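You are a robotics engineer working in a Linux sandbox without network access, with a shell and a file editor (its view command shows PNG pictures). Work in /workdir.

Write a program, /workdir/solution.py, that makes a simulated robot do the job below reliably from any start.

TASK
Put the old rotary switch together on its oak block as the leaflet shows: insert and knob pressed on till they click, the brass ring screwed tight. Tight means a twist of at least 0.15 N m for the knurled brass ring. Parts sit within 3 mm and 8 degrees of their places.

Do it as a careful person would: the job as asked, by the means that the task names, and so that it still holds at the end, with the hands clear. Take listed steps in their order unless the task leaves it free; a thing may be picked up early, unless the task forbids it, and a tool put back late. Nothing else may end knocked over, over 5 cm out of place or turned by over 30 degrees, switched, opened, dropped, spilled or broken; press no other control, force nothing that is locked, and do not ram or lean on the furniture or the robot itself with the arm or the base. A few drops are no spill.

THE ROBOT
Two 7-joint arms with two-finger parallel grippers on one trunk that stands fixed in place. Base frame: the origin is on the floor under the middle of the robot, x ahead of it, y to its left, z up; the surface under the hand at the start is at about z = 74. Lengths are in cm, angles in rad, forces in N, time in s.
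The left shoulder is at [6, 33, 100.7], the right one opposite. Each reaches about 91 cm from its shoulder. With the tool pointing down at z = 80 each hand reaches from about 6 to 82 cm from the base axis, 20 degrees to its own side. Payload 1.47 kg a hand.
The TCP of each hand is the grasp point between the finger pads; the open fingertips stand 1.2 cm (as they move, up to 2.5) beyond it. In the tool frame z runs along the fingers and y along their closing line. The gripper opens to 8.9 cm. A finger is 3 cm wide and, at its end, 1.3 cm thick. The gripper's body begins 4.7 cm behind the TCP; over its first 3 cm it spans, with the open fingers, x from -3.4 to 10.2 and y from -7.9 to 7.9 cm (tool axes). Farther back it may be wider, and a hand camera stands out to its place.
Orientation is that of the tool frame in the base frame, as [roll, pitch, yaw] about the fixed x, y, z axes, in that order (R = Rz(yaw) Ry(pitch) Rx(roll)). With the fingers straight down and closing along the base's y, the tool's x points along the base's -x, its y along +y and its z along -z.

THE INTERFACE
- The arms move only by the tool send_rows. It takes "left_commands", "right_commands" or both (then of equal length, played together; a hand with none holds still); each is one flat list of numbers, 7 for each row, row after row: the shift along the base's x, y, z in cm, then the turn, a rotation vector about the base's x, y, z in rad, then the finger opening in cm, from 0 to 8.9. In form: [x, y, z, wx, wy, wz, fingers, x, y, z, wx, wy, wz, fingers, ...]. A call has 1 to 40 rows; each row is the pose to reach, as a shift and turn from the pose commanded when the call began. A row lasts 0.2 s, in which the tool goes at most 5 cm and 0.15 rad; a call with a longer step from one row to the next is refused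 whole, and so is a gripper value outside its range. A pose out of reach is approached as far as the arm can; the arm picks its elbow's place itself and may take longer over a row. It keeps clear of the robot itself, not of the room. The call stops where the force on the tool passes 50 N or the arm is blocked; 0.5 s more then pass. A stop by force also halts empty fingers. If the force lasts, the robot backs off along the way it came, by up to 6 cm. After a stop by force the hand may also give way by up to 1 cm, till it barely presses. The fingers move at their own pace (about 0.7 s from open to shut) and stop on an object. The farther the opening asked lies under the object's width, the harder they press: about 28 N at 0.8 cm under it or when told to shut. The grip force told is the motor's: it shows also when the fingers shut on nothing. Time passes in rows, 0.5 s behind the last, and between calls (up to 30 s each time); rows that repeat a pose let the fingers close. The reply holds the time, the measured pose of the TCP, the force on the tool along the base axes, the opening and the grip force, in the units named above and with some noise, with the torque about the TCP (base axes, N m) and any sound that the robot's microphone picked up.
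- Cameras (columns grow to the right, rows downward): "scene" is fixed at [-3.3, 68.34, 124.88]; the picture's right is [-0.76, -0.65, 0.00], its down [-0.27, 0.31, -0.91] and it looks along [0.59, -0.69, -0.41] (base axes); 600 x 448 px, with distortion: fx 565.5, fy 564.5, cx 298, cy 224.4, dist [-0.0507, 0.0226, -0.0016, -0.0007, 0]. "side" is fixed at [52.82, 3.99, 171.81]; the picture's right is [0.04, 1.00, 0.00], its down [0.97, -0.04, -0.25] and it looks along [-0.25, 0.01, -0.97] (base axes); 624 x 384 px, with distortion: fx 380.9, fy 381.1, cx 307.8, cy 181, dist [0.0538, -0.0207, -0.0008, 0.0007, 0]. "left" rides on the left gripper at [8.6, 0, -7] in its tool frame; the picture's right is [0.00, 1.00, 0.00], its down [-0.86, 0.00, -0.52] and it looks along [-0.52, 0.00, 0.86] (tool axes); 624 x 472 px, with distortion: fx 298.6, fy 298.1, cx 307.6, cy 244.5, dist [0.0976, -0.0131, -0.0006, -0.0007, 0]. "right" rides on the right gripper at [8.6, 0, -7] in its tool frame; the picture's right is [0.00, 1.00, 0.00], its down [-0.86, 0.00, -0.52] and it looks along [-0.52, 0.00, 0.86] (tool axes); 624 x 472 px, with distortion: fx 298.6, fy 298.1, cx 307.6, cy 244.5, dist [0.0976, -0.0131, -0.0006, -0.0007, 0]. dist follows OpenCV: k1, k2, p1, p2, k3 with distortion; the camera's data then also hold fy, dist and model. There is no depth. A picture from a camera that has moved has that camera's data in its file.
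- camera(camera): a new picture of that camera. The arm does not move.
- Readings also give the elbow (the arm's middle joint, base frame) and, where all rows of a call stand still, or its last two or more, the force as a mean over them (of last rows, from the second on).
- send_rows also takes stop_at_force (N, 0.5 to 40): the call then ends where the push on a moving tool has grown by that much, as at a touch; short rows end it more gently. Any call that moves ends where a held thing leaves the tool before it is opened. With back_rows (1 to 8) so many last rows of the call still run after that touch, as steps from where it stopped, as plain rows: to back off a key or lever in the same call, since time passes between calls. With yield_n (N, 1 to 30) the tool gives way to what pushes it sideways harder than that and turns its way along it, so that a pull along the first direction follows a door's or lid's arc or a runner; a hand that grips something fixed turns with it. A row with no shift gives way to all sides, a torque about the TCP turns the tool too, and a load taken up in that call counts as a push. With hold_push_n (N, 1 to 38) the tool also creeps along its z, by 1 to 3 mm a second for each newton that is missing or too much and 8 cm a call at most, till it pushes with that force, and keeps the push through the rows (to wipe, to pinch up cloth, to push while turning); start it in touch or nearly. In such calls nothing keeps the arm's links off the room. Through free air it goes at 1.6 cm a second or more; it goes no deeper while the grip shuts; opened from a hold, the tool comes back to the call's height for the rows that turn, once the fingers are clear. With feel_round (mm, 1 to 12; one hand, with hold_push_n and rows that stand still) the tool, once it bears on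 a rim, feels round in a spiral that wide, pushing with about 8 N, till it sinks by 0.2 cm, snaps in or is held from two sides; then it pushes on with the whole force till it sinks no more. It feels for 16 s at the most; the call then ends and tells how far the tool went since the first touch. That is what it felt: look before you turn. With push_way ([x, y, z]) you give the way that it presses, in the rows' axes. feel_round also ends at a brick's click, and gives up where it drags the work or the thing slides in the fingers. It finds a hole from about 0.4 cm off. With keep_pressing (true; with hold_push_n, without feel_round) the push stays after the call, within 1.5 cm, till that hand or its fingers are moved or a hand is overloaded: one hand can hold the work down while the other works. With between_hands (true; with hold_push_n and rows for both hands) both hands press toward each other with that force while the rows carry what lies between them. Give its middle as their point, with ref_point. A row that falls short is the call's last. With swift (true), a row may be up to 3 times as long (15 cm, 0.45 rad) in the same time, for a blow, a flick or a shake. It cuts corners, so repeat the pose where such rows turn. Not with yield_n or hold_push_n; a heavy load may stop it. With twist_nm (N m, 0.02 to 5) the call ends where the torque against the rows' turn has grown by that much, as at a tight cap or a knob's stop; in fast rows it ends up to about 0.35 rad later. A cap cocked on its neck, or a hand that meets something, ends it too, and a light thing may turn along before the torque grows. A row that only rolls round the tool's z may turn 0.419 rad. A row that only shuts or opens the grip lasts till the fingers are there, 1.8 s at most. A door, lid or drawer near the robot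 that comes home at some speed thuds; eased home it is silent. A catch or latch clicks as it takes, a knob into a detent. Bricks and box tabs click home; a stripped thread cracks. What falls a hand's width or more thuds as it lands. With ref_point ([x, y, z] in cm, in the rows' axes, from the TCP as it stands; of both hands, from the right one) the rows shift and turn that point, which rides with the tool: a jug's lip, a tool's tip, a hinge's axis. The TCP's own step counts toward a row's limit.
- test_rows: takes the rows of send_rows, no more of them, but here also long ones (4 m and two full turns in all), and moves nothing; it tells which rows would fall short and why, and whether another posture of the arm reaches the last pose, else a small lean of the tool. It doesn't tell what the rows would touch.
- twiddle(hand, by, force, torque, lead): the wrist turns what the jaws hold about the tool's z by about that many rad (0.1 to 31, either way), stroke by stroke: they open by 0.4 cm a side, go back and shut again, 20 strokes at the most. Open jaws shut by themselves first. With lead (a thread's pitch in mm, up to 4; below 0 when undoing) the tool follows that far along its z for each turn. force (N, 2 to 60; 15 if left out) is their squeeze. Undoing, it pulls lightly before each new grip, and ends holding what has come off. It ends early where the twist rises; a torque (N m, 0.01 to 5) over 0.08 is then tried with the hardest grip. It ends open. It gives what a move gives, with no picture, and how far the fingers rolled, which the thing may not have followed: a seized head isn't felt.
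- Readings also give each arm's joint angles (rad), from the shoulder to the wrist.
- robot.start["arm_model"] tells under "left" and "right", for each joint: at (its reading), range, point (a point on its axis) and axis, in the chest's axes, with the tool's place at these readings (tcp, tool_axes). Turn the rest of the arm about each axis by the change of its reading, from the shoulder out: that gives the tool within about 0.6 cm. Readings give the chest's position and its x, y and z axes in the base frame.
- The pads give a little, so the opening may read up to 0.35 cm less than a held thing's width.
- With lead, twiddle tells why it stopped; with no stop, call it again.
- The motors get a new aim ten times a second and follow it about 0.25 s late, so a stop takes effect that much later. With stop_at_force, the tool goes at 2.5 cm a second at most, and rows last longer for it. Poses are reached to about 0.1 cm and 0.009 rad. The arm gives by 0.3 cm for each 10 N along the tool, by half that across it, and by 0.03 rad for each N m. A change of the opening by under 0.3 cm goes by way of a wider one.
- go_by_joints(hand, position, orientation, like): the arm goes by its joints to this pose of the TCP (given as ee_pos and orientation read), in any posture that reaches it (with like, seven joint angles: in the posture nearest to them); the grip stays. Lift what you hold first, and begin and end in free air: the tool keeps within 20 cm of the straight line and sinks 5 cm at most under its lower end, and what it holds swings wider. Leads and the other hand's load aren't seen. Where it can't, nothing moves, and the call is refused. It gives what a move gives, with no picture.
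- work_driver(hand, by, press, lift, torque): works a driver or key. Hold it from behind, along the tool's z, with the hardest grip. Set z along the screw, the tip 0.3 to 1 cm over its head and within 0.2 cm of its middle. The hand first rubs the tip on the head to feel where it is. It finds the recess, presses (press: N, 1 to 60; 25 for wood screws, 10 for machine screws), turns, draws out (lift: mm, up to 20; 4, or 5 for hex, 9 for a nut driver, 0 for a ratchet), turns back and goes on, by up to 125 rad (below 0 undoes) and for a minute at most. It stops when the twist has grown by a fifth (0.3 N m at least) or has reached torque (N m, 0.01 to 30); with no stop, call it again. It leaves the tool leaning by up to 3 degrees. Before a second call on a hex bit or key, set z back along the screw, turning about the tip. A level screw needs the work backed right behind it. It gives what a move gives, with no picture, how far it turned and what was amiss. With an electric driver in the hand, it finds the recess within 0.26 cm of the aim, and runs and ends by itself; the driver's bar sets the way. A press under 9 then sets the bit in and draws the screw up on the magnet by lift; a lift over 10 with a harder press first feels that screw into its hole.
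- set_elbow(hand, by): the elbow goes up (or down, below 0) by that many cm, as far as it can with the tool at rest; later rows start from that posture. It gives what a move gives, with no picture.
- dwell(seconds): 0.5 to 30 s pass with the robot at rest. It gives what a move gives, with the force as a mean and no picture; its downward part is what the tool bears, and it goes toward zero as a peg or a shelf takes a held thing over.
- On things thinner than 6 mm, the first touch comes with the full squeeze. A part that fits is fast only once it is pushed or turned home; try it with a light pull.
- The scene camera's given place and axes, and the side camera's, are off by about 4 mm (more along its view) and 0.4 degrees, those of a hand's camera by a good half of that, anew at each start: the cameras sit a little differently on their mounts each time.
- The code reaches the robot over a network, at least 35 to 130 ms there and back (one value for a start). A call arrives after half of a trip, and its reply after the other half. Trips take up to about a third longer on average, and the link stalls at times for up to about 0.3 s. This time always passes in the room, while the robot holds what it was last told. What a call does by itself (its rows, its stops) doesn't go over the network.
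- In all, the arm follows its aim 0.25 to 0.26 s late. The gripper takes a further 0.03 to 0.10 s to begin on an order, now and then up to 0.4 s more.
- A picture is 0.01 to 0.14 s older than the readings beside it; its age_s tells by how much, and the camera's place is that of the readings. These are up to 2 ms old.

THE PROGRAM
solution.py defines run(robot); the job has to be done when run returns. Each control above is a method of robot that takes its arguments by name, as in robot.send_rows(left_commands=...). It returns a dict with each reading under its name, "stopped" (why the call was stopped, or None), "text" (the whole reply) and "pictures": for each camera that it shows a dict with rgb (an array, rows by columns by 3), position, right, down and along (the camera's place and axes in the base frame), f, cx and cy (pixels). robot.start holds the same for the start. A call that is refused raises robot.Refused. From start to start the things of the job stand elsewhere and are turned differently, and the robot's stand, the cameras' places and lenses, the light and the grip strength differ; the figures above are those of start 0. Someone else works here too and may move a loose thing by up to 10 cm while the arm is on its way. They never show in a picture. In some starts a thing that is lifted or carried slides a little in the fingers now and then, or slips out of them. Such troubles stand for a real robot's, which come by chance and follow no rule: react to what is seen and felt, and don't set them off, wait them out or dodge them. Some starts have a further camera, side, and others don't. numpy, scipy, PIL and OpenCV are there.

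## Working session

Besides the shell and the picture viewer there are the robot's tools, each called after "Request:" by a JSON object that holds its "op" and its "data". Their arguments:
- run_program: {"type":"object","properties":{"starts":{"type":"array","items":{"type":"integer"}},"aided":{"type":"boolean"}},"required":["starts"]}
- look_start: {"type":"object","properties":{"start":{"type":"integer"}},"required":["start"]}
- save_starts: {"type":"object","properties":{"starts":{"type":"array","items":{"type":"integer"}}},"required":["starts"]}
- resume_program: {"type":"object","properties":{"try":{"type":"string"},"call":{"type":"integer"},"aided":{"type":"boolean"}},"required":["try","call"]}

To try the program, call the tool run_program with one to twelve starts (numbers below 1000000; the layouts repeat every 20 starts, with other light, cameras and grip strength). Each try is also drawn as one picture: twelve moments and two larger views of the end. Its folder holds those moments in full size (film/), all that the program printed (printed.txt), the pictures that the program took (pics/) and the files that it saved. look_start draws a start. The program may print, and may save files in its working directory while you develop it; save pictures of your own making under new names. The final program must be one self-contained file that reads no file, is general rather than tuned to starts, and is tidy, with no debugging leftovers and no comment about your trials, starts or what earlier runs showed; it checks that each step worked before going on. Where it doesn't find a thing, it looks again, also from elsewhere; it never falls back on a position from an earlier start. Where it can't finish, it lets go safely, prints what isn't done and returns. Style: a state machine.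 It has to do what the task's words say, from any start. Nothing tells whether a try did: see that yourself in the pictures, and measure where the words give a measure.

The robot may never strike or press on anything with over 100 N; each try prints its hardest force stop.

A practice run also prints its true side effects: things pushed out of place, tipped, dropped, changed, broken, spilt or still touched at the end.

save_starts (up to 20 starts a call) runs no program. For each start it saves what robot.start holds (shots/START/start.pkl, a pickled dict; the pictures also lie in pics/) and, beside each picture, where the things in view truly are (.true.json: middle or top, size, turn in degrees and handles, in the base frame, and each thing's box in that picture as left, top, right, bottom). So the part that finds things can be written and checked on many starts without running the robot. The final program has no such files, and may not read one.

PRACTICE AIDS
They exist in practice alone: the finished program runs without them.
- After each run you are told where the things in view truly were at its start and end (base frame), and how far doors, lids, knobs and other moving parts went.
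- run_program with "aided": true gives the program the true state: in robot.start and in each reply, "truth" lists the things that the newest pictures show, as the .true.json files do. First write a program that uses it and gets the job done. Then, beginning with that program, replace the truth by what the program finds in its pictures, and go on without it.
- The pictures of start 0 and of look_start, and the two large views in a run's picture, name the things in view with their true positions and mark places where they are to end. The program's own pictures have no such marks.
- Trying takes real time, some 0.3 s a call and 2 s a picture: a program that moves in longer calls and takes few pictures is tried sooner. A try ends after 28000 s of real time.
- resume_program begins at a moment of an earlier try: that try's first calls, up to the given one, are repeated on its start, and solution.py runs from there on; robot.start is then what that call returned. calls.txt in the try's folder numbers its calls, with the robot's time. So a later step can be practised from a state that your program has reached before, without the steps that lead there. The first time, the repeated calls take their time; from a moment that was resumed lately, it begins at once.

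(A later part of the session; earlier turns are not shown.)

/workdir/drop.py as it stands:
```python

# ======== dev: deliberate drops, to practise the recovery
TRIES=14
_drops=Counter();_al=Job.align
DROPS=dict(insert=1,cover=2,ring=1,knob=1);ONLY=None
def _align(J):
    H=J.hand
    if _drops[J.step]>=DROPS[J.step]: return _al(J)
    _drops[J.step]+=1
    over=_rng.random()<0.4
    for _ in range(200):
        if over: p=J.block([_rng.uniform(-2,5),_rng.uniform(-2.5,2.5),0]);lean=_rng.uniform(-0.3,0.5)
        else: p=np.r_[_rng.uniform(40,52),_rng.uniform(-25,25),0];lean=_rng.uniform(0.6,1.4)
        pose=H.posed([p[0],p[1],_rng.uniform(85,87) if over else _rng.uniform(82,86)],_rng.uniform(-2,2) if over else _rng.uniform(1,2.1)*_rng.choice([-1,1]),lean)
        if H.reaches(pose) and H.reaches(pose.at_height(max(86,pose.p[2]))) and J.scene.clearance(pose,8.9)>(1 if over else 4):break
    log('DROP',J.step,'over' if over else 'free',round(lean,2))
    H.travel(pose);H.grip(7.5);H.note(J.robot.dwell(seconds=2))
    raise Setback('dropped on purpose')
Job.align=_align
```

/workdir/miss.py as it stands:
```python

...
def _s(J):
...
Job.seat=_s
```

```bash
cd /workdir && cat src/c_scene.py src/d_hand.py
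```

```text
# ---------------------------------------------------------------- what is known of the table

TALLEST = 27.5
HALF_WIDTH = 55.0
LEAN_BACK = np.array([0.4, 0.0, 0.0])


def turn_to_holes(view, insert):
    """Turn the insert so that its holes lie on dark spots in white, with the brass terminals between them."""
    holes, terminals = box((-1.51, 1.51), (0,), (1.58,)), box((-0.27, 0.27), (-1.55, 1.55), (1.9,))
    beside = box((-1.42, 1.42), (-0.52, 0.52), (1.58,))

    def likeness(pose):
        dark, white, brass = (view.sample(pose(points), {"insert": pose}) for points in (holes, beside, terminals))
        return np.nan_to_num(white[0] - dark[0] + 2 * (brass[2] - dark[2]), nan=-np.inf)

    return max((upright(insert.p, yaw) for yaw in np.arange(0, np.pi, 0.05)), key=likeness)


def lacks_hole(view, bodies):
    """Whether the place of the bare block's dark hole shows plain wood, as when the block is seen wrong way round."""
    hole_, wood = (view.sample(bodies["block"](points), bodies)[0]
                   for points in (box((-0.15, 0.15), (-0.15, 0.15), (2,)), box((-1, 0, 1), (-1.6, 1.6), (2,))))
    return hole_ > 0.4 * wood


class Scene:
    """Where the things were last seen, which of them are on the block, and where the table is bare."""

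    def __init__(self):
        self.bodies, self.stack, self.missing = {}, ["block"], set(SHAPES)
        self.bare = np.zeros(GRID.shape[:2], bool)
        self.room = np.zeros(self.bare.shape, np.float32)
        self.ends = np.array([-HALF_WIDTH, HALF_WIDTH])

    @property
    def present(self):
        return {name: pose for name, pose in self.bodies.items() if name not in self.missing or name in self.stack}

    def on_axis(self, height):
        return self.bodies["block"].shifted(UP * height)

    def sits(self, name, height):
        """Whether a part was measured upright at this height, where nothing but the switch can hold it."""
        return abs(self.bodies[name].p[2] - TABLE - height) < 0.22 and self.bodies[name].tilt < 0.1

    def lose(self, name):
        self.missing.add(name)
        self.stack = [other for other in self.stack if other != name]

    def put_on(self, name, height):
        self.bodies[name] = self.on_axis(height)
        self.missing.discard(name)
        self.stack += [name] * (name not in self.stack)

    def note_table(self, view):
        """Extend the map of the distance to anything tall or unseen; small islands on the table are low things."""
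        self.bare |= view.plan(0) == COLOUR["table"]
        near_edge = GRID[..., 0] < 30
        blocked = cv2.morphologyEx((~self.bare & ~near_edge).astype(np.uint8), cv2.MORPH_OPEN, disc(5.5 / CELL))
        blocked |= cv2.dilate(blocked, disc(1.5 / CELL)) & ~self.bare
        outside, inside = (cv2.distanceTransform(area, cv2.DIST_L2, 5) for area in (1 - blocked, blocked))
        self.room = (outside - inside) * CELL
        across = GRID[0, self.bare[abs(GRID[:, 0, 0] - 45) < 13].mean(0) > 0.3, 1]
        self.ends = np.clip([across.min(initial=0) - 2, across.max(initial=0) + 2], -HALF_WIDTH, HALF_WIDTH)

    def room_at(self, points):
        cells = np.clip(np.round((points[..., :2] - CORNER) / CELL).astype(int), 0, np.array(self.bare.shape) - 1)
        return self.room[cells[..., 0], cells[..., 1]]

    def headroom(self, tool, opening):
        """The hand's distance from tall things and walls. The leaflet leans back, so there is more room higher up."""
        balls = hand_balls(opening)
        centres, radii = tool(balls[:, :3]), balls[:, 3]
        heights = centres[:, 2] - TABLE
        beside = self.room_at(centres - np.outer(heights, LEAN_BACK))
        walls = ((centres[:, 1:2] - self.ends) * (1, -1)).min(1)
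        return float((np.minimum(np.maximum(beside, heights - TALLEST), walls) - radii).min())

    def clearance(self, tool, opening, but=()):
        """The hand's distance from tall things and from the block and the parts."""
        balls = hand_balls(opening)
        gaps = [(piece.distance((pose.inverse() @ tool)(balls[:, :3])) - balls[:, 3]).min()
                for name, pose in self.present.items() if name not in but for piece in SHAPES[name] if piece.solid]
        return min([self.headroom(tool, opening) - 1, *gaps])

    def in_sight(self, eye, point, but):
        screens = [(SHAPES[name], pose) for name, pose in self.present.items() if name not in but]
        return not screened(eye, point[None], screens)[0]

    def group(self, name):
        return self.stack if name == "block" else [name]

    def turned(self, name, angle):
        """The poses of a thing and what is on it, if it were turned about its axis."""
        motion = about(self.bodies[name].p, UP * angle)
        return {n: motion @ self.bodies[n] for n in self.group(name)}

    def judge(self, view, name, guess, span, freedom=None):
        """Fit a thing from a guess and rate the result by its edges and its colours."""
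        names = self.group(name)
        rough = name == "block" and not view.hand.calibrated
        freedom = freedom or (ROUGHLY_LEVEL if rough else LEVEL)
        bodies, quality = fit([view], names, {**self.present, **guess}, span, freedom)
        if name == "insert" and quality > 0.5:
            bodies[name] = turn_to_holes(view, bodies[name])
            bodies, quality = fit([view], names, bodies, 0.15, freedom)
        if list(guess) == ["block"] and lacks_hole(view, bodies):
            quality /= 2
        score = float(min(quality, view.agreement(names, bodies) + 0.1))
        sunk = UP * (TABLE - bodies[name].p[2]) * rough
        return score, {n: bodies[n].shifted(sunk) for n in names}

    def accept(self, name, results, least=0.55):
        score, bodies = max(results, key=lambda result: result[0], default=(0.0, {}))
        if score > least:
            self.bodies.update(bodies)
            self.missing.discard(name)
        return score > least

    def fits_near(self, view, name, span=0.7, carried=()):
        """Rated fits of a thing near its last place."""
        results = []
        for turn in (0, -0.1, 0.1, -0.25, 0.25) if name == "block" else (0,):
            results.append(self.judge(view, name, dict(carried, **self.turned(name, turn)), span))
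            if results[-1][0] > 0.8:
                break
        return results

    def fits_anywhere(self, view, name, carried=()):
        """Good fits of a thing that stands on the table, from all over the picture."""
        group, yaws, turns = {name: Pose()}, [0.0], [0.0]
        if name == "block":
            middle = upright([-4.2, 0, 0])
            group = {n: middle @ self.bodies[name].inverse() @ self.bodies[n] for n in self.stack[1:]}
            group, yaws, turns = {name: middle, **group}, np.arange(0, np.pi, 0.1), [0, np.pi]
        elif name == "knob":
            yaws, turns = np.arange(0, np.pi, 0.26), [0, -0.5, 0.5]
        results = []
        for x, y, yaw in candidates(view.plan(1.0 if name == "ring" else 1.7), group, yaws):
            for turn in turns:
                guess = {n: upright([x, y, TABLE], yaw + turn) @ pose for n, pose in group.items()}
                results.append(self.judge(view, name, dict(carried, **guess), 1.0))
            if max(score for score, _ in results) > 0.85:
                break
        if name != "block" and "block" not in self.missing:
            results = [result for result in results if self.gap_to_block([result[1][name].p + UP]) > 0.5]
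        return [result for result in results if result[0] > 0.7]

    def follow(self, view, name, span=0.7):
        """Measure a thing near its last place. Returns whether it is there."""
        return self.accept(name, self.fits_near(view, name, span))

    def search(self, view, name, carried=()):
        """Measure a thing near its last place, or else wherever it stands. Returns whether it was found."""
        results = [] if name in self.missing else self.fits_near(view, name, carried=carried)
        if all(score < 0.8 for score, _ in results):
            results += self.fits_anywhere(view, name, carried)
        return self.accept(name, results)

    def gap_to_block(self, points):
        local = self.bodies["block"].inverse()(points)
        return min(piece.distance(local).min() for piece in SHAPES["block"] if piece.solid)

    def search_stack(self, view, name):
        """Look for a part on the switch's axis, between its entry and its rest. Returns whether it is there."""
        heights = np.linspace(PARTS[name].seat, PARTS[name].entry, 5)
        results = [self.judge(view, name, {name: self.on_axis(height)}, 0.4, STACKED) for height in heights]
        return self.accept(name, results, 0.6)

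    def strays(self, view, name, near):
        """The patches on the table that may be a part lying anyhow; the nearer and the fitter in size, the earlier."""
        size = ConvexHull(CLOUDS[name]).area / 5
        others = {other: pose for other, pose in self.present.items() if other != name}
        patches = [patch for patch in view.patches(name, others) if 0.25 < patch.area / size < 2.5
                   and self.room_at(patch.place) > 0 and patch.place[0] > 18
                   and self.ends[0] < patch.place[1] < self.ends[1]]
        return sorted(patches, key=lambda patch: abs(np.log(patch.area / size))
                      + np.log(3 + np.linalg.norm((patch.place - near)[:2])))

    def search_anyhow(self, views, name, spot):
        """Look for a part near a spot in any attitude, in pictures from several sides. Returns whether it is there."""
        patches = [patch for view in views for patch in self.strays(view, name, spot)[:1]
                   if np.linalg.norm(patch.place - spot) < 8]
        results, hand, mount = [], views[0].hand, views[0].hand.mount
        for guess in attitudes(name, patches) if len(patches) > 1 else ():
            if name == "ring" and guess.tilt > np.pi / 2:
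                guess = guess @ RING_TURNED_OVER
            bodies = {**self.present, name: guess}
            bodies, quality = fit(views, [name], bodies, 0.4, FREE, calibrate=not hand.calibrated)
            colour = np.sort([view.agreement([name], bodies) for view in views])[-2:].mean()
            pose, hand.mount = bodies[name], mount
            cloud = pose(CLOUDS[name])
            low = cloud[:, 2].min() - TABLE
            if min(low, self.gap_to_block(cloud)) < -0.5 or low > 0.6 and self.gap_to_block(cloud - UP * low) > 0.5:
                continue
            if name == "ring" and name in self.bodies and pose.R[:, 2] @ self.bodies[name].R[:, 2] < -0.7:
                pose = pose @ RING_TURNED_OVER
            if pose.tilt < 0.1:
                pose = upright([*pose.p[:2], TABLE if low < 0.6 else pose.p[2]], pose.yaw)
            results.append((min(quality, float(colour) + 0.15), {name: pose}))
        return self.accept(name, results, 0.7)


# ---------------------------------------------------------------- the arms

CRUISE = TABLE + 12
ABOVE_ALL = TABLE + 31
WRIST_RANGE = 2.85
GIVE = np.array([0.015, 0.015, 0.03])


class Setback(Exception):
    """A step did not go as planned."""


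class Hand:
    """One arm with its gripper and camera. The aim is the commanded pose, which the readings show with some play."""

    def __init__(self, robot, name, scene, sounds):
        self.robot, self.name, self.scene, self.sounds, self.reading = robot, name, scene, sounds, robot.start
        self.side = 1 if name == "left" else -1
        self.model = robot.start["arm_model"][name]
        self.chest = Pose(robot.start["chest position"], np.transpose(robot.start["chest axes"]))
        self.limits = np.array(self.model["range"]) + np.outer([0.1, 0.1, 0.1, 0.04, 0, 0, 0.1], (1, -1))
        self.limits[4:6] = (-1.6, 1.6), (0.15, 2.6)  # keep the wrist from flipping
        self.shoulder = self.chest(self.model["point"][0])
        self.aim, self.asked = self.pose, min(8.9, self.opening)
        picture = robot.start["pictures"][name]
        axes = Rotation.from_matrix(np.c_[picture["right"], picture["down"], picture["along"]]).as_matrix()
        self.mount, self.calibrated = self.pose.inverse() @ Pose(picture["position"], axes), False
        self.refused = []

    def read(self, what):
        return np.array(self.reading[f"{self.name}_{what}"], float)

    @property
    def pose(self):
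        return Pose(self.read("ee_pos"), Rotation.from_euler("xyz", self.read("orientation")).as_matrix())

    @property
    def opening(self):
        return float(self.read("opening"))

    @property
    def push(self):
        return float(self.read("contact_force")[2])

    @property
    def twist(self):
        return float(self.read("wrist_torque")[2])

    @property
    def holding(self):
        return self.opening > self.asked + 0.6

    def holds(self, width):
        return self.holding and abs(self.opening - width) < 0.4

    def distance(self, p):
        return float(np.linalg.norm((p - self.shoulder)[:2]))

    def bearing(self, p):
        return float(np.arctan2(p[1] - self.shoulder[1], p[0] - self.shoulder[0]))

    def wrist(self, pose):
        """The last joint's angle for a pose: 0 with the camera facing back from beyond the hand."""
        return wrap(pose.yaw - self.bearing(pose.p) - np.pi)

    def posed(self, p, wrist, lean=0.0):
        return pointing_down(p, self.bearing(p) + np.pi + wrist, lean)

    def viewing(self, spot, wrist, lean, distance):
        """The pose whose camera has a spot in the middle of its picture."""
        pose = self.posed(spot, wrist, lean)
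        return pose.shifted(spot - pose(self.mount([0, 0, distance])))

    @property
    def parking(self):
        return self.posed([*self.shoulder[:2] + (20, 6 * self.side), ABOVE_ALL], 0.0)

    def forward(self, joints):
        """The tool's pose and the elbow's place at these joint angles."""
        links = [self.chest]
        for point, axis, turn in zip(self.model["point"], self.model["axis"], joints - self.model["at"]):
            links.append(links[-1] @ about(point, np.multiply(axis, turn)))
        tool = Pose(self.model["tcp"], np.transpose(self.model["tool_axes"]))
        return links[-1] @ tool, links[3](self.model["point"][3])

    def posture(self, pose):
        """Joint angles for a pose with the elbow up and, for the walls' sake, inside the shoulder; and their error."""
        def miss(joints):
            tool, elbow = self.forward(joints)
            outward = np.logaddexp(0, self.side * (elbow[1] - self.shoulder[1]) + 2)
            return np.r_[tool.p - pose.p, 30 * rotvec(tool.R @ pose.R.T), 0.1 * joints[2], 0.03 * outward]

        guess = [-self.side * self.bearing(pose.p), 0.4, 0, 1.8, 0, 0.95, self.side * self.wrist(pose)]
        found = least_squares(miss, guess, method="lm", ftol=1e-3, max_nfev=160)
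        return found.x, abs(found.fun[:6]).max() + abs(found.x - np.clip(found.x, *self.limits.T)).max()

    def reaches(self, pose):
        """Whether the arm can take this pose, clear of itself and of the other hand where that one parks."""
        joint, camera = pose([0, 0, -24.7]), pose(self.mount.p)
        stretch = np.hypot(self.distance(joint) - 7.6, joint[2] - self.shoulder[2])
        other = self.parking.p[:2] * (1, -1)
        return (stretch < 62 and self.distance(joint) > 17 and self.distance(camera) > 13
                and min(np.linalg.norm(point[:2] - other) for point in (pose.p, joint)) > 19
                and abs(self.wrist(pose)) < WRIST_RANGE
                and all(np.linalg.norm((camera - bad(self.mount.p))[:2]) > 3 for bad in self.refused)
                and self.posture(pose)[1] < 0.03)

    def choose(self, poses, merit):
        """The pose of most merit among those that the arm reaches, also from above."""
        for pose in sorted(poses, key=merit, reverse=True):
            if self.reaches(pose) and self.reaches(pose.at_height(max(pose.p[2], CRUISE + 2))):
                return pose
        raise Setback("out of reach")

    def look(self):
        return View(self.robot.camera(camera=self.name)["pictures"][self.name], self, self.pose, self.opening)

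    def note(self, reply):
        """Take in a reply. Returns whether a stop came that was asked for; any other stop is a setback."""
        self.reading, stop = reply, reply["stopped"]
        for line in reply["text"].splitlines():
            if line.startswith("heard"):
                self.sounds.update(re.findall(r"[a-z]+", line))
        if stop:
            self.aim = self.pose.shifted(-GIVE * self.read("contact_force"))
            if not re.search("asked|sank", stop):
                raise Setback(stop)
        return bool(stop)

    def send(self, rows, **options):
        """Play rows of a shift and a turn each. Returns whether a touch or a twist ended them early."""
        flat = [float(value) for row in rows for value in (*row, self.asked)]
        if self.note(self.robot.send_rows(**{self.name + "_commands": flat}, **options)):
            return True
        aim = Pose(self.aim.p + rows[-1][:3], rot(rows[-1][3:]) @ self.aim.R)
        gap = self.pose.p - GIVE * self.read("contact_force") - aim.p
        share = 1.0 if "hold_push_n" in options or np.linalg.norm(gap) > 0.6 else 0.4
        self.aim = Pose(aim.p + share * gap, rot(share * rotvec(self.pose.R @ aim.R.T)) @ aim.R)
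        return False

    def move(self, goal, step=3.0, **options):
        """A short straight move."""
        whole = np.r_[goal.p - self.aim.p, rotvec(goal.R @ self.aim.R.T)]
        count = min(int(max(np.linalg.norm(whole[:3]) / step, np.linalg.norm(whole[3:]) / 0.13)) + 1, 38)
        return self.send([whole * min(1, k / count) for k in range(1, count + 3)], **options)

    def rise(self, z, step=3.0):
        if self.aim.p[2] < z - 0.3:
            self.move(self.aim.at_height(z), step)

    def roll(self, angle, step=0.4, **options):
        count = int(abs(angle) / step) + 1
        return self.send([np.r_[0, 0, 0, UP * angle * min(1, k / count)] for k in range(1, count + 3)], **options)

    def press(self, force):
        self.send([np.zeros(6)] * 5, hold_push_n=force)

    def settle(self, goal, within):
        """The arm lands a little differently each time: ask for the pose until it is near enough."""
        for _ in range(8):
            if np.linalg.norm((goal.p - self.pose.p)[:2]) < within:
                break
            self.move(goal)

    def grip(self, opening):
        self.asked = float(np.clip(opening, 0, 8.9))
        self.send([np.zeros(6)] * 2)

    def stations(self, corners, spacing):
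        """Poses at most this far apart along corners that are given as (x, y, z, wrist, lean)."""
        poses = []
        for a, b in zip(corners, corners[1:]):
            count = int(np.ceil(np.linalg.norm((b - a) * (1, 1, 1, 6, 25)) / spacing))
            poses += [self.posed(c[:3], *c[3:]) for c in np.linspace(a, b, count + 1)[1:]]
        return poses

    def travel(self, goal):
        """Go up, across and down on the lowest clear way, barely leaning; the wrist turns under way, first or last."""
        joint = self.side * self.read("joint angles")[6]
        ways = []
        for level in np.linspace(CRUISE, ABOVE_ALL, 4):
            start, end = (pose.at_height(max(pose.p[2], level)) for pose in (self.aim, goal))
            first = np.r_[start.p, joint + wrap(self.wrist(start) - joint), start.lean]
            last = np.r_[end.p, self.wrist(end), end.lean]
            a, b = (np.r_[corner[:4], corner[4] * (abs(corner[4]) < 0.38)] for corner in (first, last))
            ways += [[first, a, *via, b, last] for via in ([], [np.r_[a[:3], b[3:]]], [np.r_[b[:3], a[3:]]])]
        ways.sort(key=lambda way: -min([2.5] + [self.scene.headroom(at, self.opening) for at in self.stations(way, 2)]))
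        way = next((way for way in ways if all(self.posture(at)[1] < 0.1 for at in self.stations(way, 13))), None)
        if way is None:
            raise Setback("out of reach")
        self.rise(way[0][2])
        try:
            for pose in self.stations(way, 13):
                self.swing(pose)
        except (Setback, self.robot.Refused):
            self.refused = self.refused[-3:] + [goal]
            raise
        if goal.p[2] < self.aim.p[2] - 0.3:
            self.move(goal)

    def swing(self, pose):
        self.note(self.robot.go_by_joints(hand=self.name, position=pose.p.tolist(), like=self.posture(pose)[0].tolist(),
                                          orientation=Rotation.from_matrix(pose.R).as_euler("xyz").tolist()))
        self.aim = pose
```

```bash
cd /workdir && cat src/a_geometry.py src/b_vision.py
```

```text
"""Put the rotary switch together on its oak block: insert, cover, screw ring and wing knob.

Things are found in the hand cameras' pictures by their colours and then measured by fitting their outlines.
A state machine fetches one part after the other, seats it, and checks it by sound, force and sight.
Lengths are in cm, angles in rad, forces in N and torques in N m.
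"""
import re
from collections import Counter, namedtuple
from enum import Enum, auto

import cv2
import numpy as np
from scipy.ndimage import gaussian_filter1d
from scipy.optimize import least_squares
from scipy.spatial import ConvexHull
from scipy.spatial.transform import Rotation

TABLE = 74.0
UP = np.array([0.0, 0.0, 1.0])
DOWN = np.diag([-1.0, 1.0, -1.0])


# ---------------------------------------------------------------- poses

def rot(vector):
    return cv2.Rodrigues(np.asarray(vector, float))[0]


def rotvec(matrix):
    return Rotation.from_matrix(matrix).as_rotvec()


def wrap(angle, period=2 * np.pi):
    return (angle + period / 2) % period - period / 2


class Pose:
    def __init__(self, p=(0, 0, 0), R=np.eye(3)):
        self.p, self.R = np.array(p, float), np.array(R, float)

    def __matmul__(self, other):
        return Pose(self.p + self.R @ other.p, self.R @ other.R)

    def __call__(self, points):
        return np.asarray(points) @ self.R.T + self.p

    def inverse(self):
        return Pose(-self.R.T @ self.p, self.R.T)

    def shifted(self, by):
        return Pose(self.p + by, self.R)

    def at_height(self, z):
        return Pose([*self.p[:2], z], self.R)

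    @property
    def yaw(self):
        return float(np.arctan2(-self.R[0, 1], self.R[1, 1]))

    @property
    def tilt(self):
        return float(np.arccos(np.clip(self.R[2, 2], -1, 1)))

    @property
    def lean(self):
        return float(np.arcsin(np.clip(self.R[2, 0], -1, 1)))


def upright(p, yaw=0.0):
    return Pose(p, rot(UP * yaw))


def about(pivot, turn):
    R = rot(turn)
    return Pose(pivot - R @ pivot, R)


def pointing_down(p, yaw, lean=0.0):
    """A tool pose; at yaw 0 the camera is on the robot's side, and a positive lean raises it."""
    return Pose(p, rot(UP * yaw) @ rot([0, lean, 0]) @ DOWN)


# ---------------------------------------------------------------- shapes

# Hues as (log red/green, log green/blue), counted from the table's own hue.
HUES = {"table": (0, 0), "white": (0.10, -0.04), "cream": (0.15, 0.09), "oak": (0.40, 0.28), "brown": (0.36, 0.04),
        "brass": (0.29, 0.47), "blue": (-0.4, -0.6)}
COLOUR = {name: index for index, name in enumerate([*HUES, "unknown"])}
PALE = {COLOUR["white"], COLOUR["cream"]}


def lathe(profile, x=0.0, facets=48):
    a = np.arange(facets) * 2 * np.pi / facets
    return np.vstack([np.c_[x + r * np.cos(a), r * np.sin(a), np.full(facets, z)] for r, z in profile])


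def box(xs, ys, zs):
    return np.array([[x, y, z] for x in xs for y in ys for z in zs], float)


class Piece:
    """A convex piece of a thing, or the flat mouth of a hole. Only traced pieces have an exact outline."""

    def __init__(self, points, colour="unknown", traced=True, solid=True):
        self.points, self.colour, self.traced, self.solid = points, COLOUR[colour], traced, solid
        self.planes = np.unique(ConvexHull(points).equations.round(6), axis=0) if solid else None

    def distance(self, points):
        return (points @ self.planes[:, :3].T + self.planes[:, 3]).max(1)

    def hides(self, eye, points):
        a = self.planes[:, :3] @ eye + self.planes[:, 3] + 0.012
        b = (points - eye) @ self.planes[:, :3].T
        t = -a / np.where(abs(b) < 1e-9, 1e-9, b)
        return np.where(b < 0, t, 0).max(1) < np.minimum(np.where(b >= 0, t, 1).min(1), 0.995)


def screened(eye, points, bodies, own=None):
    """Which of the points a solid piece hides from the eye; the bodies are pairs of pieces and their pose."""
    out = np.zeros(len(points), bool)
    for pieces, pose in bodies:
        back = pose.inverse()
        for piece in pieces:
            if piece.solid and piece is not own:
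                out |= piece.hides(back(eye), back(points))
    return out


def hole(radius, z, x=0.0):
    return Piece(lathe([(radius, z)], x, 32), solid=False)


def block_shape():
    """The origin lies under the switch's axis, and x runs toward the cable's end."""
    body = np.vstack([box((-3.4, 11.8), (-2.77, 2.77), (0.13, 1.87)), box((-3.27, 11.67), (-2.9, 2.9), (0.13, 1.87)),
                      box((-3.27, 11.67), (-2.77, 2.77), (0, 2.0))])
    pin = [(0.19, 2.0), (0.19, 2.8), (0.15, 2.98), (0.06, 3.1)]
    return [Piece(body, "oak"), hole(0.49, 2.0), Piece(box((3.9, 12.0), (-0.5, 0.5), (2.0, 3.0)), "white", False),
            *(Piece(lathe(pin, x, 12), "brass") for x in (-1.5, 1.5))]


def insert_shape():
    blade = np.vstack([box((-0.35, 0.35), (-0.14, 0.14), (3.62, 4.7)), box((-0.23, 0.23), (-0.04, 0.04), (4.89,))])
    return [Piece(lathe([(2.25, 0), (2.3, 0.05), (2.3, 1.53), (2.25, 1.58)]), "white"),
            hole(0.228, 1.58, -1.51), hole(0.228, 1.58, 1.51), Piece(lathe([(1.1, 1.58), (1.1, 2.3)]), "white", False),
            Piece(lathe([(0.69, 2.3), (0.69, 3.62)]), "brass"), Piece(blade, "white")]


def cover_shape():
    dome = [(1.5 + 1.13 * np.cos(t), 1.42 + 1.28 * np.sin(t)) for t in np.linspace(0, np.pi / 2, 7)]
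    return [Piece(lathe([(2.7, 0)] + dome), "brown"), hole(0.748, 2.7)]


def ring_shape():
    return [Piece(lathe([(1.24, 0), (1.297, 0.06), (1.297, 0.84), (1.24, 0.9)]), "brass"), hole(0.728, 0.9)]


def knob_shape():
    side = [(1.42, 0.6, 0.08), (2.0, 1.3, 0.08), (2.0, 2.09, -0.08), (1.6, 2.49, -0.08)]
    wing = [box((-x, x), (-0.42, 0.42), (z,)) for x, z, _ in side]
    wing += [box((0.08 - x, x - 0.08), (-0.5, 0.5), (z + inward,)) for x, z, inward in side]
    return [Piece(lathe([(1.09, 0), (1.09, 0.58), (0.7, 1.0)]), "cream"), Piece(np.vstack(wing), "cream")]


SHAPES = {"block": block_shape(), "insert": insert_shape(), "cover": cover_shape(), "ring": ring_shape(),
          "knob": knob_shape()}
CLOUDS = {name: np.vstack([piece.points for piece in pieces if piece.solid]) for name, pieces in SHAPES.items()}
RING_TURNED_OVER = Pose([0, 0, 0.9], DOWN)

# Grip width; the heights over the part's foot of the fingertips, and between which its sides can be held; the tilt
# from which it still rights itself; the foot's height over the table where it meets the switch, where it comes to
# rest, and where it ends; whether it is keyed, so that it fits two ways only and clicks.
Part = namedtuple("Part", "width tip waist tipping entry rest seat keyed")
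PARTS = {"insert": Part(4.6, 0.35, (0.2, 1.4), 0.75, 3.1, 2.0, 2.0, True),
         "cover": Part(5.3, 0.35, (0.1, 1.1), 0.5, 6.9, 2.0, 2.0, False),
         "ring": Part(2.55, 0.2, (0.08, 0.82), 0.6, 6.9, 5.3, 4.7, False),
         "knob": Part(1.0, 1.0, (1.4, 2.0), 0.3, 6.9, 5.7, 5.7, True)}


def fingertip(opening):
    """How far the fingertips stand beyond the TCP."""
    return np.sqrt(5.5 ** 2 - (opening / 2 - 0.9) ** 2) - 3.0


def finger_shape(opening):
    pieces, tip, inner = [], fingertip(opening), opening / 2
    for s in (-1, 1):
        pad = box((-1.6, 1.6), (s * (inner - 0.08), s * (inner + 1.5)), (tip - 5.5, tip + 0.1))
        link = np.vstack([box((-2, 2), (s * inner, s * (inner + 3.4)), (tip - 6, tip - 4.4)),
                          box((-2, 2), (s * 1.0, s * 6.0), (-6,))])
        pieces += [Piece(pad, traced=False), Piece(link, traced=False)]
    return pieces


def hand_balls(opening):
    """Balls (x, y, z, radius) that enclose the gripper, its camera and the wrist."""
    y, tip = opening / 2, fingertip(opening)
    half = [(*centre, 0.2) for centre in box(np.linspace(-1.3, 1.3, 4), (y + 0.2, y + 1.1), tip - np.r_[0.2, 1.2, 2.4])]
    half += [(0, y + 1.3, -2.8, 1.9), (0, 7, -6.2, 2.1), (0, 2.2, -7.5, 3.4), (0, 1.8, -12, 3.8)]
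    middle = [(9, 0, -7.9, 2.3), (5.5, 0, -10.5, 1.3), (-4.4, 0, -9.7, 2.2), (0, 0, -17, 4.2), (0, 0, -25, 9.0)]
    return np.vstack([half, np.multiply(half, (1, -1, 1, 1)), middle])


def reach_down(opening, lean):
    """How far the leaning hand reaches below its TCP."""
    x, _, z, radius = hand_balls(opening).T
    return (np.multiply.outer(np.cos(lean), z) - np.multiply.outer(np.sin(lean), x) + radius).max(-1)


def upturned_cover(name, body):
    return name == "cover" and body.tilt > 2.2


def regrips(name, body):
    """Ways to take a part that lies anyhow and to set it down better by leaning the hand, the best first.

    Each is a tool pose, the part's width there, and the lean to end with. A part on its head goes onto its side
    first; but the cover would roll back from there, so it is taken from the side, for the other hand to turn over.
    """
    wanted, cloud = np.pi / 2 * (body.tilt > 2.6), CLOUDS[name]
    leans = np.linspace(-0.9, 1.4, 24)
    first, aside, bite = (grid.reshape(-1, 1) for grid in np.meshgrid(
        leans[:-2], (-1.1, -0.8, -0.4, 0, 0.4, 0.8, 1.1), (0.3, 0.5, 0.9)))
    along, across = np.c_[np.sin(first), np.cos(first)], np.c_[np.cos(first), -np.sin(first)]
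    raised = np.stack([np.sin(first - leans), np.cos(first - leans)], -1)
    ways = []
    for yaw in np.arange(0, 2 * np.pi, 0.1):
        local = upright([0, 0, TABLE], yaw).inverse() @ body
        closing, points = abs(local.R[1]), local(cloud)
        skew = np.arccos(min(1, closing.max() if name == "knob" else max(closing[2], np.hypot(*closing[:2]))))
        if skew > 0.45:
            continue
        width, ends = np.ptp(points[:, 1]), local(np.outer(PARTS[name].waist, UP))[:, ::2]
        tcp = ends[(along @ ends.T).argmax(1)] + aside * across + (fingertip(width) - bite) * along
        hanging = (raised * tcp[:, None]).sum(2) - (raised @ points[:, ::2].T).min(2)
        fall = np.maximum(reach_down(width, leans) + 0.1 - hanging, 0)
        left = abs(np.arccos(np.clip(raised @ local.R[::2, 2], -1, 1)) - wanted)
        cost = 3 * left + 30 * np.maximum(left - PARTS[name].tipping, 0) + 1.5 * fall + 0.2 * leans ** 2
        if upturned_cover(name, body):
            cost = 30 * abs(leans - first) - 2 * first
        cost += 2 * skew - 0.6 * bite + 0.5 * aside ** 2 + 0.2 * first ** 2
        free = tcp[:, 1:] - reach_down(width, first) > 0.1
        ways += [(*row, points[:, 1].min() + width / 2, yaw, width)
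                 for row in np.c_[cost.min(1), tcp, first, leans[cost.argmin(1)]][free[:, 0]]]
    for _, x, z, lean, final, y, yaw, width in sorted(ways):
        yield upright([0, 0, TABLE], yaw) @ pointing_down([x, y, z], 0, lean), width, final


# ---------------------------------------------------------------- pictures

CELL = 0.25
CORNER = np.array([14.0, -66.0])
GRID = np.stack(np.meshgrid(np.arange(280), np.arange(500), indexing="ij"), -1) * CELL + CORNER


def paint(canvas, outline, value):
    cv2.fillConvexPoly(canvas, cv2.convexHull(np.round(np.clip(outline, -2000, 2000) * 8).astype(np.int32)),
                       int(value), shift=3)


def disc(radius):
    return cv2.getStructuringElement(cv2.MORPH_ELLIPSE, (2 * round(radius) + 1,) * 2)


class Patch:
    """A patch in a picture, given by the rays to its rim: its place and area as a low thing, and its tangent planes."""

    def __init__(self, eye, rays):
        middle = rays.mean(0) / np.linalg.norm(rays.mean(0))
        across = np.linalg.svd(middle[None])[2][1:]
        flat = (rays / (rays @ middle)[:, None]) @ across.T
        distance = (eye[2] - TABLE - 1.5) / max(-middle[2], 0.1)
        self.place = eye + distance * middle
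        self.area = cv2.contourArea((distance * flat).astype(np.float32))
        ways = lathe([(1, 0)], facets=20)[:, :2]
        normals = ways @ across - np.outer((ways @ flat.T).max(1), middle)
        self.planes = np.c_[normals, normals @ eye]


class View:
    """One picture of a hand's camera, with each pixel's colour class."""

    def __init__(self, picture, hand, tool, opening):
        self.hand, self.tool, self.fingers = hand, tool, finger_shape(opening)
        self.f = np.array([picture["f"], picture.get("fy", picture["f"])])
        self.centre = np.array([picture["cx"], picture["cy"]])
        self.dist = np.array(picture.get("dist", np.zeros(5)), float)
        rgb = picture["rgb"].astype(np.float32)
        r, g, b = rgb.transpose(2, 0, 1)
        self.channels = np.dstack([(r + g + b) / 3, 2 * (r - g), g - b])
        self.colours = self.classify(rgb)

    def classify(self, rgb):
        covered = np.zeros(rgb.shape[:2], np.uint8)
        for piece in self.fingers:
            paint(covered, self.project(self.tool(piece.points)), 1)
        r, g, b = np.log(cv2.GaussianBlur(rgb, (0, 0), 1.0) + 6).transpose(2, 0, 1)
        hue = np.dstack([r - g, g - b])
        sample = hue[covered == 0][::7]
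        sample = sample[abs(sample[:, 0] - np.percentile(sample[:, 0], 20)) < 0.03]
        hue -= np.median(sample, axis=0)
        colours = np.argmin([((hue - known) ** 2).sum(2) for known in HUES.values()], axis=0).astype(np.uint8)
        colours[cv2.dilate(covered, disc(3)) > 0] = COLOUR["unknown"]
        return colours

    @property
    def camera(self):
        return self.tool @ self.hand.mount

    def pixels(self, local):
        x, y = (local[:, :2] / np.maximum(local[:, 2:], 0.1)).T
        k1, k2, p1, p2, k3 = self.dist
        r2 = np.minimum(x * x + y * y, 3.0)
        s = 1 + r2 * (k1 + r2 * (k2 + r2 * k3))
        bent = np.c_[x * s + 2 * p1 * x * y + p2 * (r2 + 2 * x * x), y * s + p1 * (r2 + 2 * y * y) + 2 * p2 * x * y]
        return bent * self.f + self.centre

    def project(self, points):
        return self.pixels(self.camera.inverse()(np.atleast_2d(points)))

    def inside(self, uv, margin=4):
        size = np.array(self.colours.shape[::-1])
        return ((uv > margin) & (uv < size - 1 - margin)).all(1)

    def reaches(self, point, span):
        """Shrinking search widths in pixels, from a span in cm at this point."""
        width = span * self.f[0] / np.linalg.norm(point - self.camera.p)
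        return np.geomspace(np.clip(width, 4, 16), 2, 5).round()

    def plan(self, height):
        """The colours as if seen from straight above, at this height over the table."""
        points = np.c_[GRID.reshape(-1, 2), np.full(GRID[..., 0].size, TABLE + height)]
        uv = np.clip(self.project(points), -9, 2000).reshape(GRID.shape).astype(np.float32)
        return cv2.remap(self.colours, uv, None, cv2.INTER_NEAREST, borderValue=COLOUR["unknown"])

    def hidden(self, points, bodies, own=None):
        screens = [(self.fingers, self.tool)] + [(SHAPES[name], pose) for name, pose in bodies.items()]
        return screened(self.camera.p, points, screens, own)

    def outline(self, name, bodies, step=2.5):
        """The visible points of a thing's outline: in its own frame, in the picture, and their normals there."""
        pose, found = bodies[name], []
        to_camera = self.camera.inverse() @ pose
        for piece in SHAPES[name]:
            if not piece.traced:
                continue
            local = to_camera(piece.points)
            flat = (local[:, :2] / np.maximum(local[:, 2:], 0.1) * self.f).astype(np.float32)
            a = cv2.convexHull(flat, returnPoints=False).ravel()
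            b = np.roll(a, -1)
            length = np.linalg.norm(flat[b] - flat[a], axis=1)
            run = np.r_[0, np.cumsum(length)]
            at = np.arange(0.5, min(run[-1], 3000), step)
            k = np.searchsorted(run, at, "right") - 1
            along = piece.points[b[k]] - piece.points[a[k]]
            points = piece.points[a[k]] + along * ((at - run[k]) / length[k])[:, None]
            along /= np.linalg.norm(along, axis=1, keepdims=True)
            found.append(np.c_[points, along][~self.hidden(pose(points), bodies, piece)])
        points, along = np.hsplit(np.vstack(found), 2)
        uv = self.pixels(to_camera(points))
        t = self.pixels(to_camera(points + 0.01 * along)) - uv
        t /= np.linalg.norm(t, axis=1, keepdims=True) + 1e-9
        keep = self.inside(uv)
        return points[keep], uv[keep], np.c_[t[:, 1], -t[:, 0]][keep]

    def edges(self, uv, normal, reach):
        """How far along its normal each point is from the picture's nearest strong edge, and whether there is one."""
        s = np.arange(-reach - 2, reach + 2.01, 0.5)
        across = uv[:, None] + s[:, None] * normal[:, None]
        side = np.c_[-normal[:, 1], normal[:, 0]][:, None]
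        profile = sum(cv2.remap(self.channels, (across + k * side).astype(np.float32), None, cv2.INTER_CUBIC,
                                borderMode=cv2.BORDER_REPLICATE) for k in (-1, 0, 1)) / 3
        slope = 2 * np.linalg.norm(gaussian_filter1d(profile, 1.2, axis=1, order=1), axis=2)
        peak = np.zeros(slope.shape, bool)
        peak[:, 4:-4] = (slope[:, 4:-4] >= slope[:, 3:-5]) & (slope[:, 4:-4] > slope[:, 5:-3])
        score = np.where(peak, slope * np.exp(-0.5 * (s / reach) ** 2), 0)
        i, row = np.clip(score.argmax(1), 1, len(s) - 2), np.arange(len(uv))
        a, b, c = slope[row, i - 1], slope[row, i], slope[row, i + 1]
        return s[i] + 0.25 * (a - c) / np.minimum(a - 2 * b + c, -1e-6), score.max(1) > 3

    def agreement(self, names, bodies):
        """How well these things' visible area has their colours, with table round it; 0 if too little shows."""
        unknown = COLOUR["unknown"]
        drawn, whole = np.full(self.colours.shape, unknown, np.uint8), 0.0
        solid, others, above = (np.zeros_like(drawn) for _ in range(3))
        for name, pose in ((name, bodies[name]) for name in SHAPES if name in bodies):
            for piece in SHAPES[name]:
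                uv = self.project(pose(piece.points))
                if name in names:
                    paint(drawn, uv, piece.colour)
                    paint(solid, uv, 1)
                    whole = max(whole, cv2.contourArea(cv2.convexHull(uv.astype(np.float32))))
                else:
                    paint(above if pose.p[2] > bodies[names[0]].p[2] + 1 else others, uv, 1)
        visible = (self.colours != unknown) & (above == 0)
        shown = visible & (drawn != unknown)
        rim = visible & (cv2.dilate(solid, disc(8)) > cv2.dilate(solid | others, disc(4)))
        if shown.sum() < max(30, 0.4 * whole):
            return 0.0
        inner = KINSHIP[drawn[shown], self.colours[shown]].mean()
        return min(inner, (self.colours[rim] == COLOUR["table"]).mean() + 0.2) if rim.sum() > 50 else inner

    def patches(self, name, bodies):
        """The patches that have a part's colours and belong to none of these bodies."""
        own = {piece.colour for piece in SHAPES[name] if piece.solid}
        own |= PALE if own & PALE else own
        taken = np.zeros_like(self.colours)
        for piece, pose in ((piece, pose) for other, pose in bodies.items() for piece in SHAPES[other]):
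            if piece.colour in own:
                paint(taken, self.project(pose(piece.points)), 1)
        mask = np.isin(self.colours, list(own)) & (cv2.dilate(taken, disc(2)) == 0)
        mask = cv2.morphologyEx(mask.astype(np.uint8), cv2.MORPH_OPEN, np.ones((4, 4)))
        for rim in cv2.findContours(mask, cv2.RETR_EXTERNAL, cv2.CHAIN_APPROX_NONE)[0]:
            flat = cv2.undistortPoints((rim - 0.5 - self.centre) / self.f, np.eye(3), self.dist)[:, 0]
            yield Patch(self.camera.p, np.c_[flat, np.ones(len(flat))] @ self.camera.R.T)

    def sample(self, points, bodies):
        """The mean brightness, redness and yellowness at those of the points that show; not a number if none does."""
        uv = self.project(points)
        uv = uv[self.inside(uv) & ~self.hidden(points + 0.1 * UP, bodies)]
        if not len(uv):
            return np.full(3, np.nan)
        return cv2.remap(self.channels, uv[None].astype(np.float32), None, cv2.INTER_LINEAR)[0].mean(0)


def kinship():
    """How well a seen colour class stands for an expected one."""
    table = np.eye(len(COLOUR), dtype=np.float32)
    for a, b in (("white", "cream"), ("oak", "brass"), ("oak", "brown")):
        table[COLOUR[a], COLOUR[b]] = table[COLOUR[b], COLOUR[a]] = 0.4
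    table[COLOUR["oak"], COLOUR["brown"]] = 0.9
    return table


KINSHIP = kinship()

# How freely a fit may shift along and turn about x, y and z.
LEVEL = (1.0, 1.0, 1e-4, 1e-4, 1e-4, 0.5)
ROUGHLY_LEVEL = (1.0, 1.0, 0.2, 1e-4, 1e-4, 0.5)
STACKED = (0.05, 0.05, 1.0, 1e-4, 1e-4, 0.3)
IN_HAND = (0.005, 0.05, 1.0, 0.01, 0.1, 0.1)
FREE = (1.0, 1.0, 1.0, 0.5, 0.5, 0.5)


def fit(views, names, bodies, span, freedom=LEVEL, axes=np.eye(3), calibrate=False):
    """Move the named bodies as one until their outlines lie on the pictures' edges, sought within span.

    Returns the bodies and the share of the outline that found an edge; the share near the axis must keep up with it.
    With calibrate the camera's mount is fitted too.
    """
    bodies, hand = dict(bodies), views[0].hand
    prior = 1 / np.r_[freedom, [0.4] * 3, [0.006] * 3][:12 if calibrate else 6] ** 2
    moved = np.zeros(len(prior))
    for reach in views[0].reaches(bodies[names[0]].p, span):
        matches, central = [], []
        for view in views:
            for name in names:
                points, uv, normal = view.outline(name, bodies)
                if len(points):
                    offset, seen = view.edges(uv, normal, reach)
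                    matches.append((view, name, points[seen], (uv + offset[:, None] * normal)[seen], normal[seen]))
                    central += [np.c_[np.linalg.norm(points[:, :2], axis=1) < 2.75, seen]]
        if sum(len(match[2]) for match in matches) < 12:
            return bodies, 0.0
        for _ in range(3):
            pivot, rows, errors = bodies[names[0]].p, [], []
            for view, name, points, target, normal in matches:
                camera, world = view.camera, bodies[name](points)
                local = camera.inverse()(world)
                uv = view.pixels(local)
                g = np.stack([((view.pixels(local + e) - uv) * normal).sum(1) for e in np.eye(3) * 1e-4], 1) / 1e-4
                w = g @ camera.R.T
                rows.append(np.c_[w @ axes, np.cross(world - pivot, w) @ axes, -g, np.cross(g, local)])
                errors.append(((uv - target) * normal).sum(1))
            J, error = np.vstack(rows)[:, :len(prior)], np.concatenate(errors)
            weight = 1 / (1 + (error / max(0.4, reach / 5)) ** 2)
            normal_matrix = J.T @ (J * weight[:, None]) + np.diag(prior)
            step = -np.linalg.solve(normal_matrix, J.T @ (weight * error) + prior * moved)
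            moved += step
            motion = about(pivot, axes @ step[3:6]).shifted(axes @ step[:3])
            bodies.update({name: motion @ bodies[name] for name in names})
            if calibrate:
                hand.mount = hand.mount @ Pose(step[6:9], rot(step[9:]))
    central, matched = np.vstack(central).T
    matched[matched] = abs(error) < 1.5
    return bodies, float(min(matched.mean(), matched[central].mean() + 0.25 if central.sum() > 30 else 1))


def candidates(plan, group, yaws, count=3):
    """Places (x, y, yaw) where the plan has the colours of a group of bodies, with bare table round them."""
    reach = max(np.linalg.norm(pose(CLOUDS[name])[:, :2], axis=1).max() for name, pose in group.items())
    half, unknown = int((reach + 2) / CELL), COLOUR["unknown"]
    likeness = KINSHIP[:, plan]
    best, best_yaw = np.zeros(plan.shape, np.float32), np.zeros(plan.shape)
    for yaw in yaws:
        drawn, solid = np.full((2 * half + 1,) * 2, unknown, np.uint8), np.zeros((2 * half + 1,) * 2, np.uint8)
        for name, pose in group.items():
            for piece in SHAPES[name]:
                outline = (upright([0, 0, 0], yaw) @ pose)(piece.points)[:, 1::-1] / CELL + half
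                paint(drawn, outline, piece.colour)
                paint(solid, outline, 1)
        rim = (cv2.dilate(solid, disc(1.75 / CELL)) - cv2.dilate(solid, disc(0.75 / CELL))).astype(np.float32)
        inner = sum(cv2.filter2D(likeness[c], -1, (drawn == c).astype(np.float32))
                    for c in np.unique(drawn) if c != unknown) / (drawn != unknown).sum()
        around = likeness[COLOUR["table"]] + 0.4 * likeness[unknown]
        score = inner * cv2.filter2D(around, -1, rim / rim.sum())
        best_yaw[score > best] = yaw
        best = np.maximum(best, score)
    found = []
    while len(found) < count and best.max() > 0.2:
        cell = np.unravel_index(best.argmax(), best.shape)
        found.append((*GRID[cell], best_yaw[cell]))
        best[np.linalg.norm(GRID - GRID[cell], axis=2) < min(reach, 3)] = 0
    return found


def attitudes(name, patches, count=6):
    """Poses in which a part best fills these patches from several pictures: upright, on its head, and turned anyhow."""
    resting = [np.r_[-UP, -TABLE]] * 2 * len(patches)
    normals, offsets = np.hsplit(np.vstack([patch.planes for patch in patches] + resting), [3])
    turns, cloud = np.vstack([[np.eye(3), DOWN], Rotation.random(5000, 0).as_matrix()]), CLOUDS[name]
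    local, bulge = normals @ turns, -np.inf
    for point in cloud[ConvexHull(cloud).vertices]:
        bulge = np.maximum(bulge, local @ point)
    room, weights = offsets.T - bulge, np.ones((len(turns), len(normals), 1))
    for scale in (1.0, 0.5, 0.3, 0.2, 0.15):
        weighted = (weights * normals).transpose(0, 2, 1)
        places = np.linalg.solve(weighted @ normals, weighted @ room[..., None])[..., 0]
        places[:, 2] = np.maximum(places[:, 2], TABLE + bulge[:, -1])
        weights = 1 / (1 + ((places @ normals.T - room)[..., None] / scale) ** 2)
    best = []
    for k in np.argsort(-weights.sum((1, 2))):
        likeness = (np.diag(turns[k].T @ turns[other]) for other in best)
        if len(best) < count and all(z < 0.85 or name == "knob" and abs(x) < 0.85 for x, _, z in likeness):
            best.append(k)
    return [Pose(places[k], turns[k]) for k in [0, 1] + best]
```

```bash
cd /workdir && cat mk.sh build.sh drop.py miss.py log.py; ls runs | tail -30
```

```text
#!/bin/bash
cd /workdir; ./build.sh; cat sol.py dev.py $@ > solution.py; python -m py_compile solution.py
#!/bin/bash
cat src/[a-e]_*.py > sol.py

# ======== dev: deliberate drops, to practise the recovery
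TRIES=14
_drops=Counter();_al=Job.align
DROPS=dict(insert=1,cover=2,ring=1,knob=1);ONLY=None
def _align(J):
    H=J.hand
    if _drops[J.step]>=DROPS[J.step]: return _al(J)
    _drops[J.step]+=1
    over=_rng.random()<0.4
    for _ in range(200):
        if over: p=J.block([_rng.uniform(-2,5),_rng.uniform(-2.5,2.5),0]);lean=_rng.uniform(-0.3,0.5)
        else: p=np.r_[_rng.uniform(40,52),_rng.uniform(-25,25),0];lean=_rng.uniform(0.6,1.4)
        pose=H.posed([p[0],p[1],_rng.uniform(85,87) if over else _rng.uniform(82,86)],_rng.uniform(-2,2) if over else _rng.uniform(1,2.1)*_rng.choice([-1,1]),lean)
        if H.reaches(pose) and H.reaches(pose.at_height(max(86,pose.p[2]))) and J.scene.clearance(pose,8.9)>(1 if over else 4):break
    log('DROP',J.step,'over' if over else 'free',round(lean,2))
    H.travel(pose);H.grip(7.5);H.note(J.robot.dwell(seconds=2))
    raise Setback('dropped on purpose')
Job.align=_align

# ======== dev: deliberate near misses
def _s(J):
    if PARTS[J.step].keyed and J.step not in _missed:
        _missed.add(J.step);a=_rng.uniform(0,6.28);d=0.25*np.array([np.cos(a),np.sin(a),0]);log('MISS',d)
        g=J.hand.pose.shifted(d);J.hand.move(g);J.hand.settle(g,0.06)
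    return _seat(J)
Job.seat=_s

import pickle,sys,builtins
_LOG=open('log.txt','w',buffering=1)
def say(*a):builtins.print(*a);print(*a)
def print(*a,**k):builtins.print(*a,file=_LOG)
NAMES={'oak switch block':'block','porcelain switch insert':'insert','round switch cover':'cover','knurled brass ring':'ring','cream wing knob':'knob'}
def true_poses(r):
    o={}
    for t in r.get('truth') or []:
        if t['name'] in NAMES:
            n=NAMES[t['name']];a=np.radians(t['yaw']);c=np.array(t['centre'],float);c[2]=t['foot_top_z'][0]
            if n=='block': c[:2]-=4.3*np.array([np.cos(a),np.sin(a)])
            o[n]=upright(c,a);o[n].tl=t['tilt']
    return o
WATCH=['block'];NPIC=[0];NCALL=[0]
def who():
    f=sys._getframe(2);o=[]
    while f and len(o)<2:
        if f.f_code.co_name not in('move','shift','grip','settle','send','_send','_look','look','<listcomp>','<genexpr>','<lambda>'):o.append(f.f_code.co_name)
        f=f.f_back
    return '<'.join(o)
def show(tag,H):
    r=H.reading
    extra=[l for l in r['text'].split('\n') if not l.startswith(('left_','right_','chest','time','left joints','right joints'))]
    T=true_poses(r);tr=''
    for n in WATCH:
        if n in T:
            q=T[n];tr+=f" {n}={np.round(q.p,2).tolist()}/{np.degrees(q.yaw):.0f}/{q.tl}"
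            if n!='block' and np.linalg.norm(q.p-H.pose.p)<7:tr+=f" inhand={np.round(H.pose.inverse()(q.p),2).tolist()}"
    p=H.pose
    print(f"  [{r['time']:.0f}] {H.name[0]} {tag} {np.round(p.p,2).tolist()} y{np.degrees(p.yaw):.0f} F{H.read('contact_force').tolist()} Tz{H.read('wrist_torque')[2]} o{H.opening} E{np.round(H.read('elbow')).astype(int).tolist()} j{H.read('joint angles')[6]:.1f}{tr}",'|' if extra else '',*extra)
_s0,_l0=Hand.send,Hand.look
def _send(H,rows,**o):
    r=_s0(H,rows,**o);show(who(),H);return r
def _look(H):
    v=_l0(H);tag=f'v{NPIC[0]:03d}';NPIC[0]+=1;v.tag=tag
    pickle.dump(dict(rgb=v.rgb,f=v.f[0],fy=v.f[1],cx=v.centre[0],cy=v.centre[1],dist=v.dist,tool=(v.tool.p,v.tool.R),mount=(H.mount.p,H.mount.R),opening=v.opening,hand=H.name,truth=H.reading.get('truth'),who=who(),watch=list(WATCH)),open(tag+'.pkl','wb'))
    print('  LOOK',tag,who())
    return v
Hand.send,Hand.look=_send,_look

def resumed(robot):
    s=dict(robot.start)
    s['arm_model']={'left':{'point':[[6,33,0]]},'right':{'point':[[6,-33,0]]}}
    s['pictures']={h:robot.camera(camera=h)['pictures'][h] for h in('left','right')}
    if 'right_ee_pos' not in s: s.update({k:v for k,v in robot.dwell(seconds=.5).items() if k!='pictures'})
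    robot.start=s
063_start522
063_start523
064_start524
064_start525
064_start526
064_start527
064_start528
064_start529
064_start530
064_start531
064_start532
064_start533
064_start534
064_start535
065_start527
066_start518
067_start526
068_start527
069_start527
070_start527
071_start400
071_start401
071_start402
071_start403
071_start404
071_start405
071_start406
071_start407
071_start408
071_start409
```

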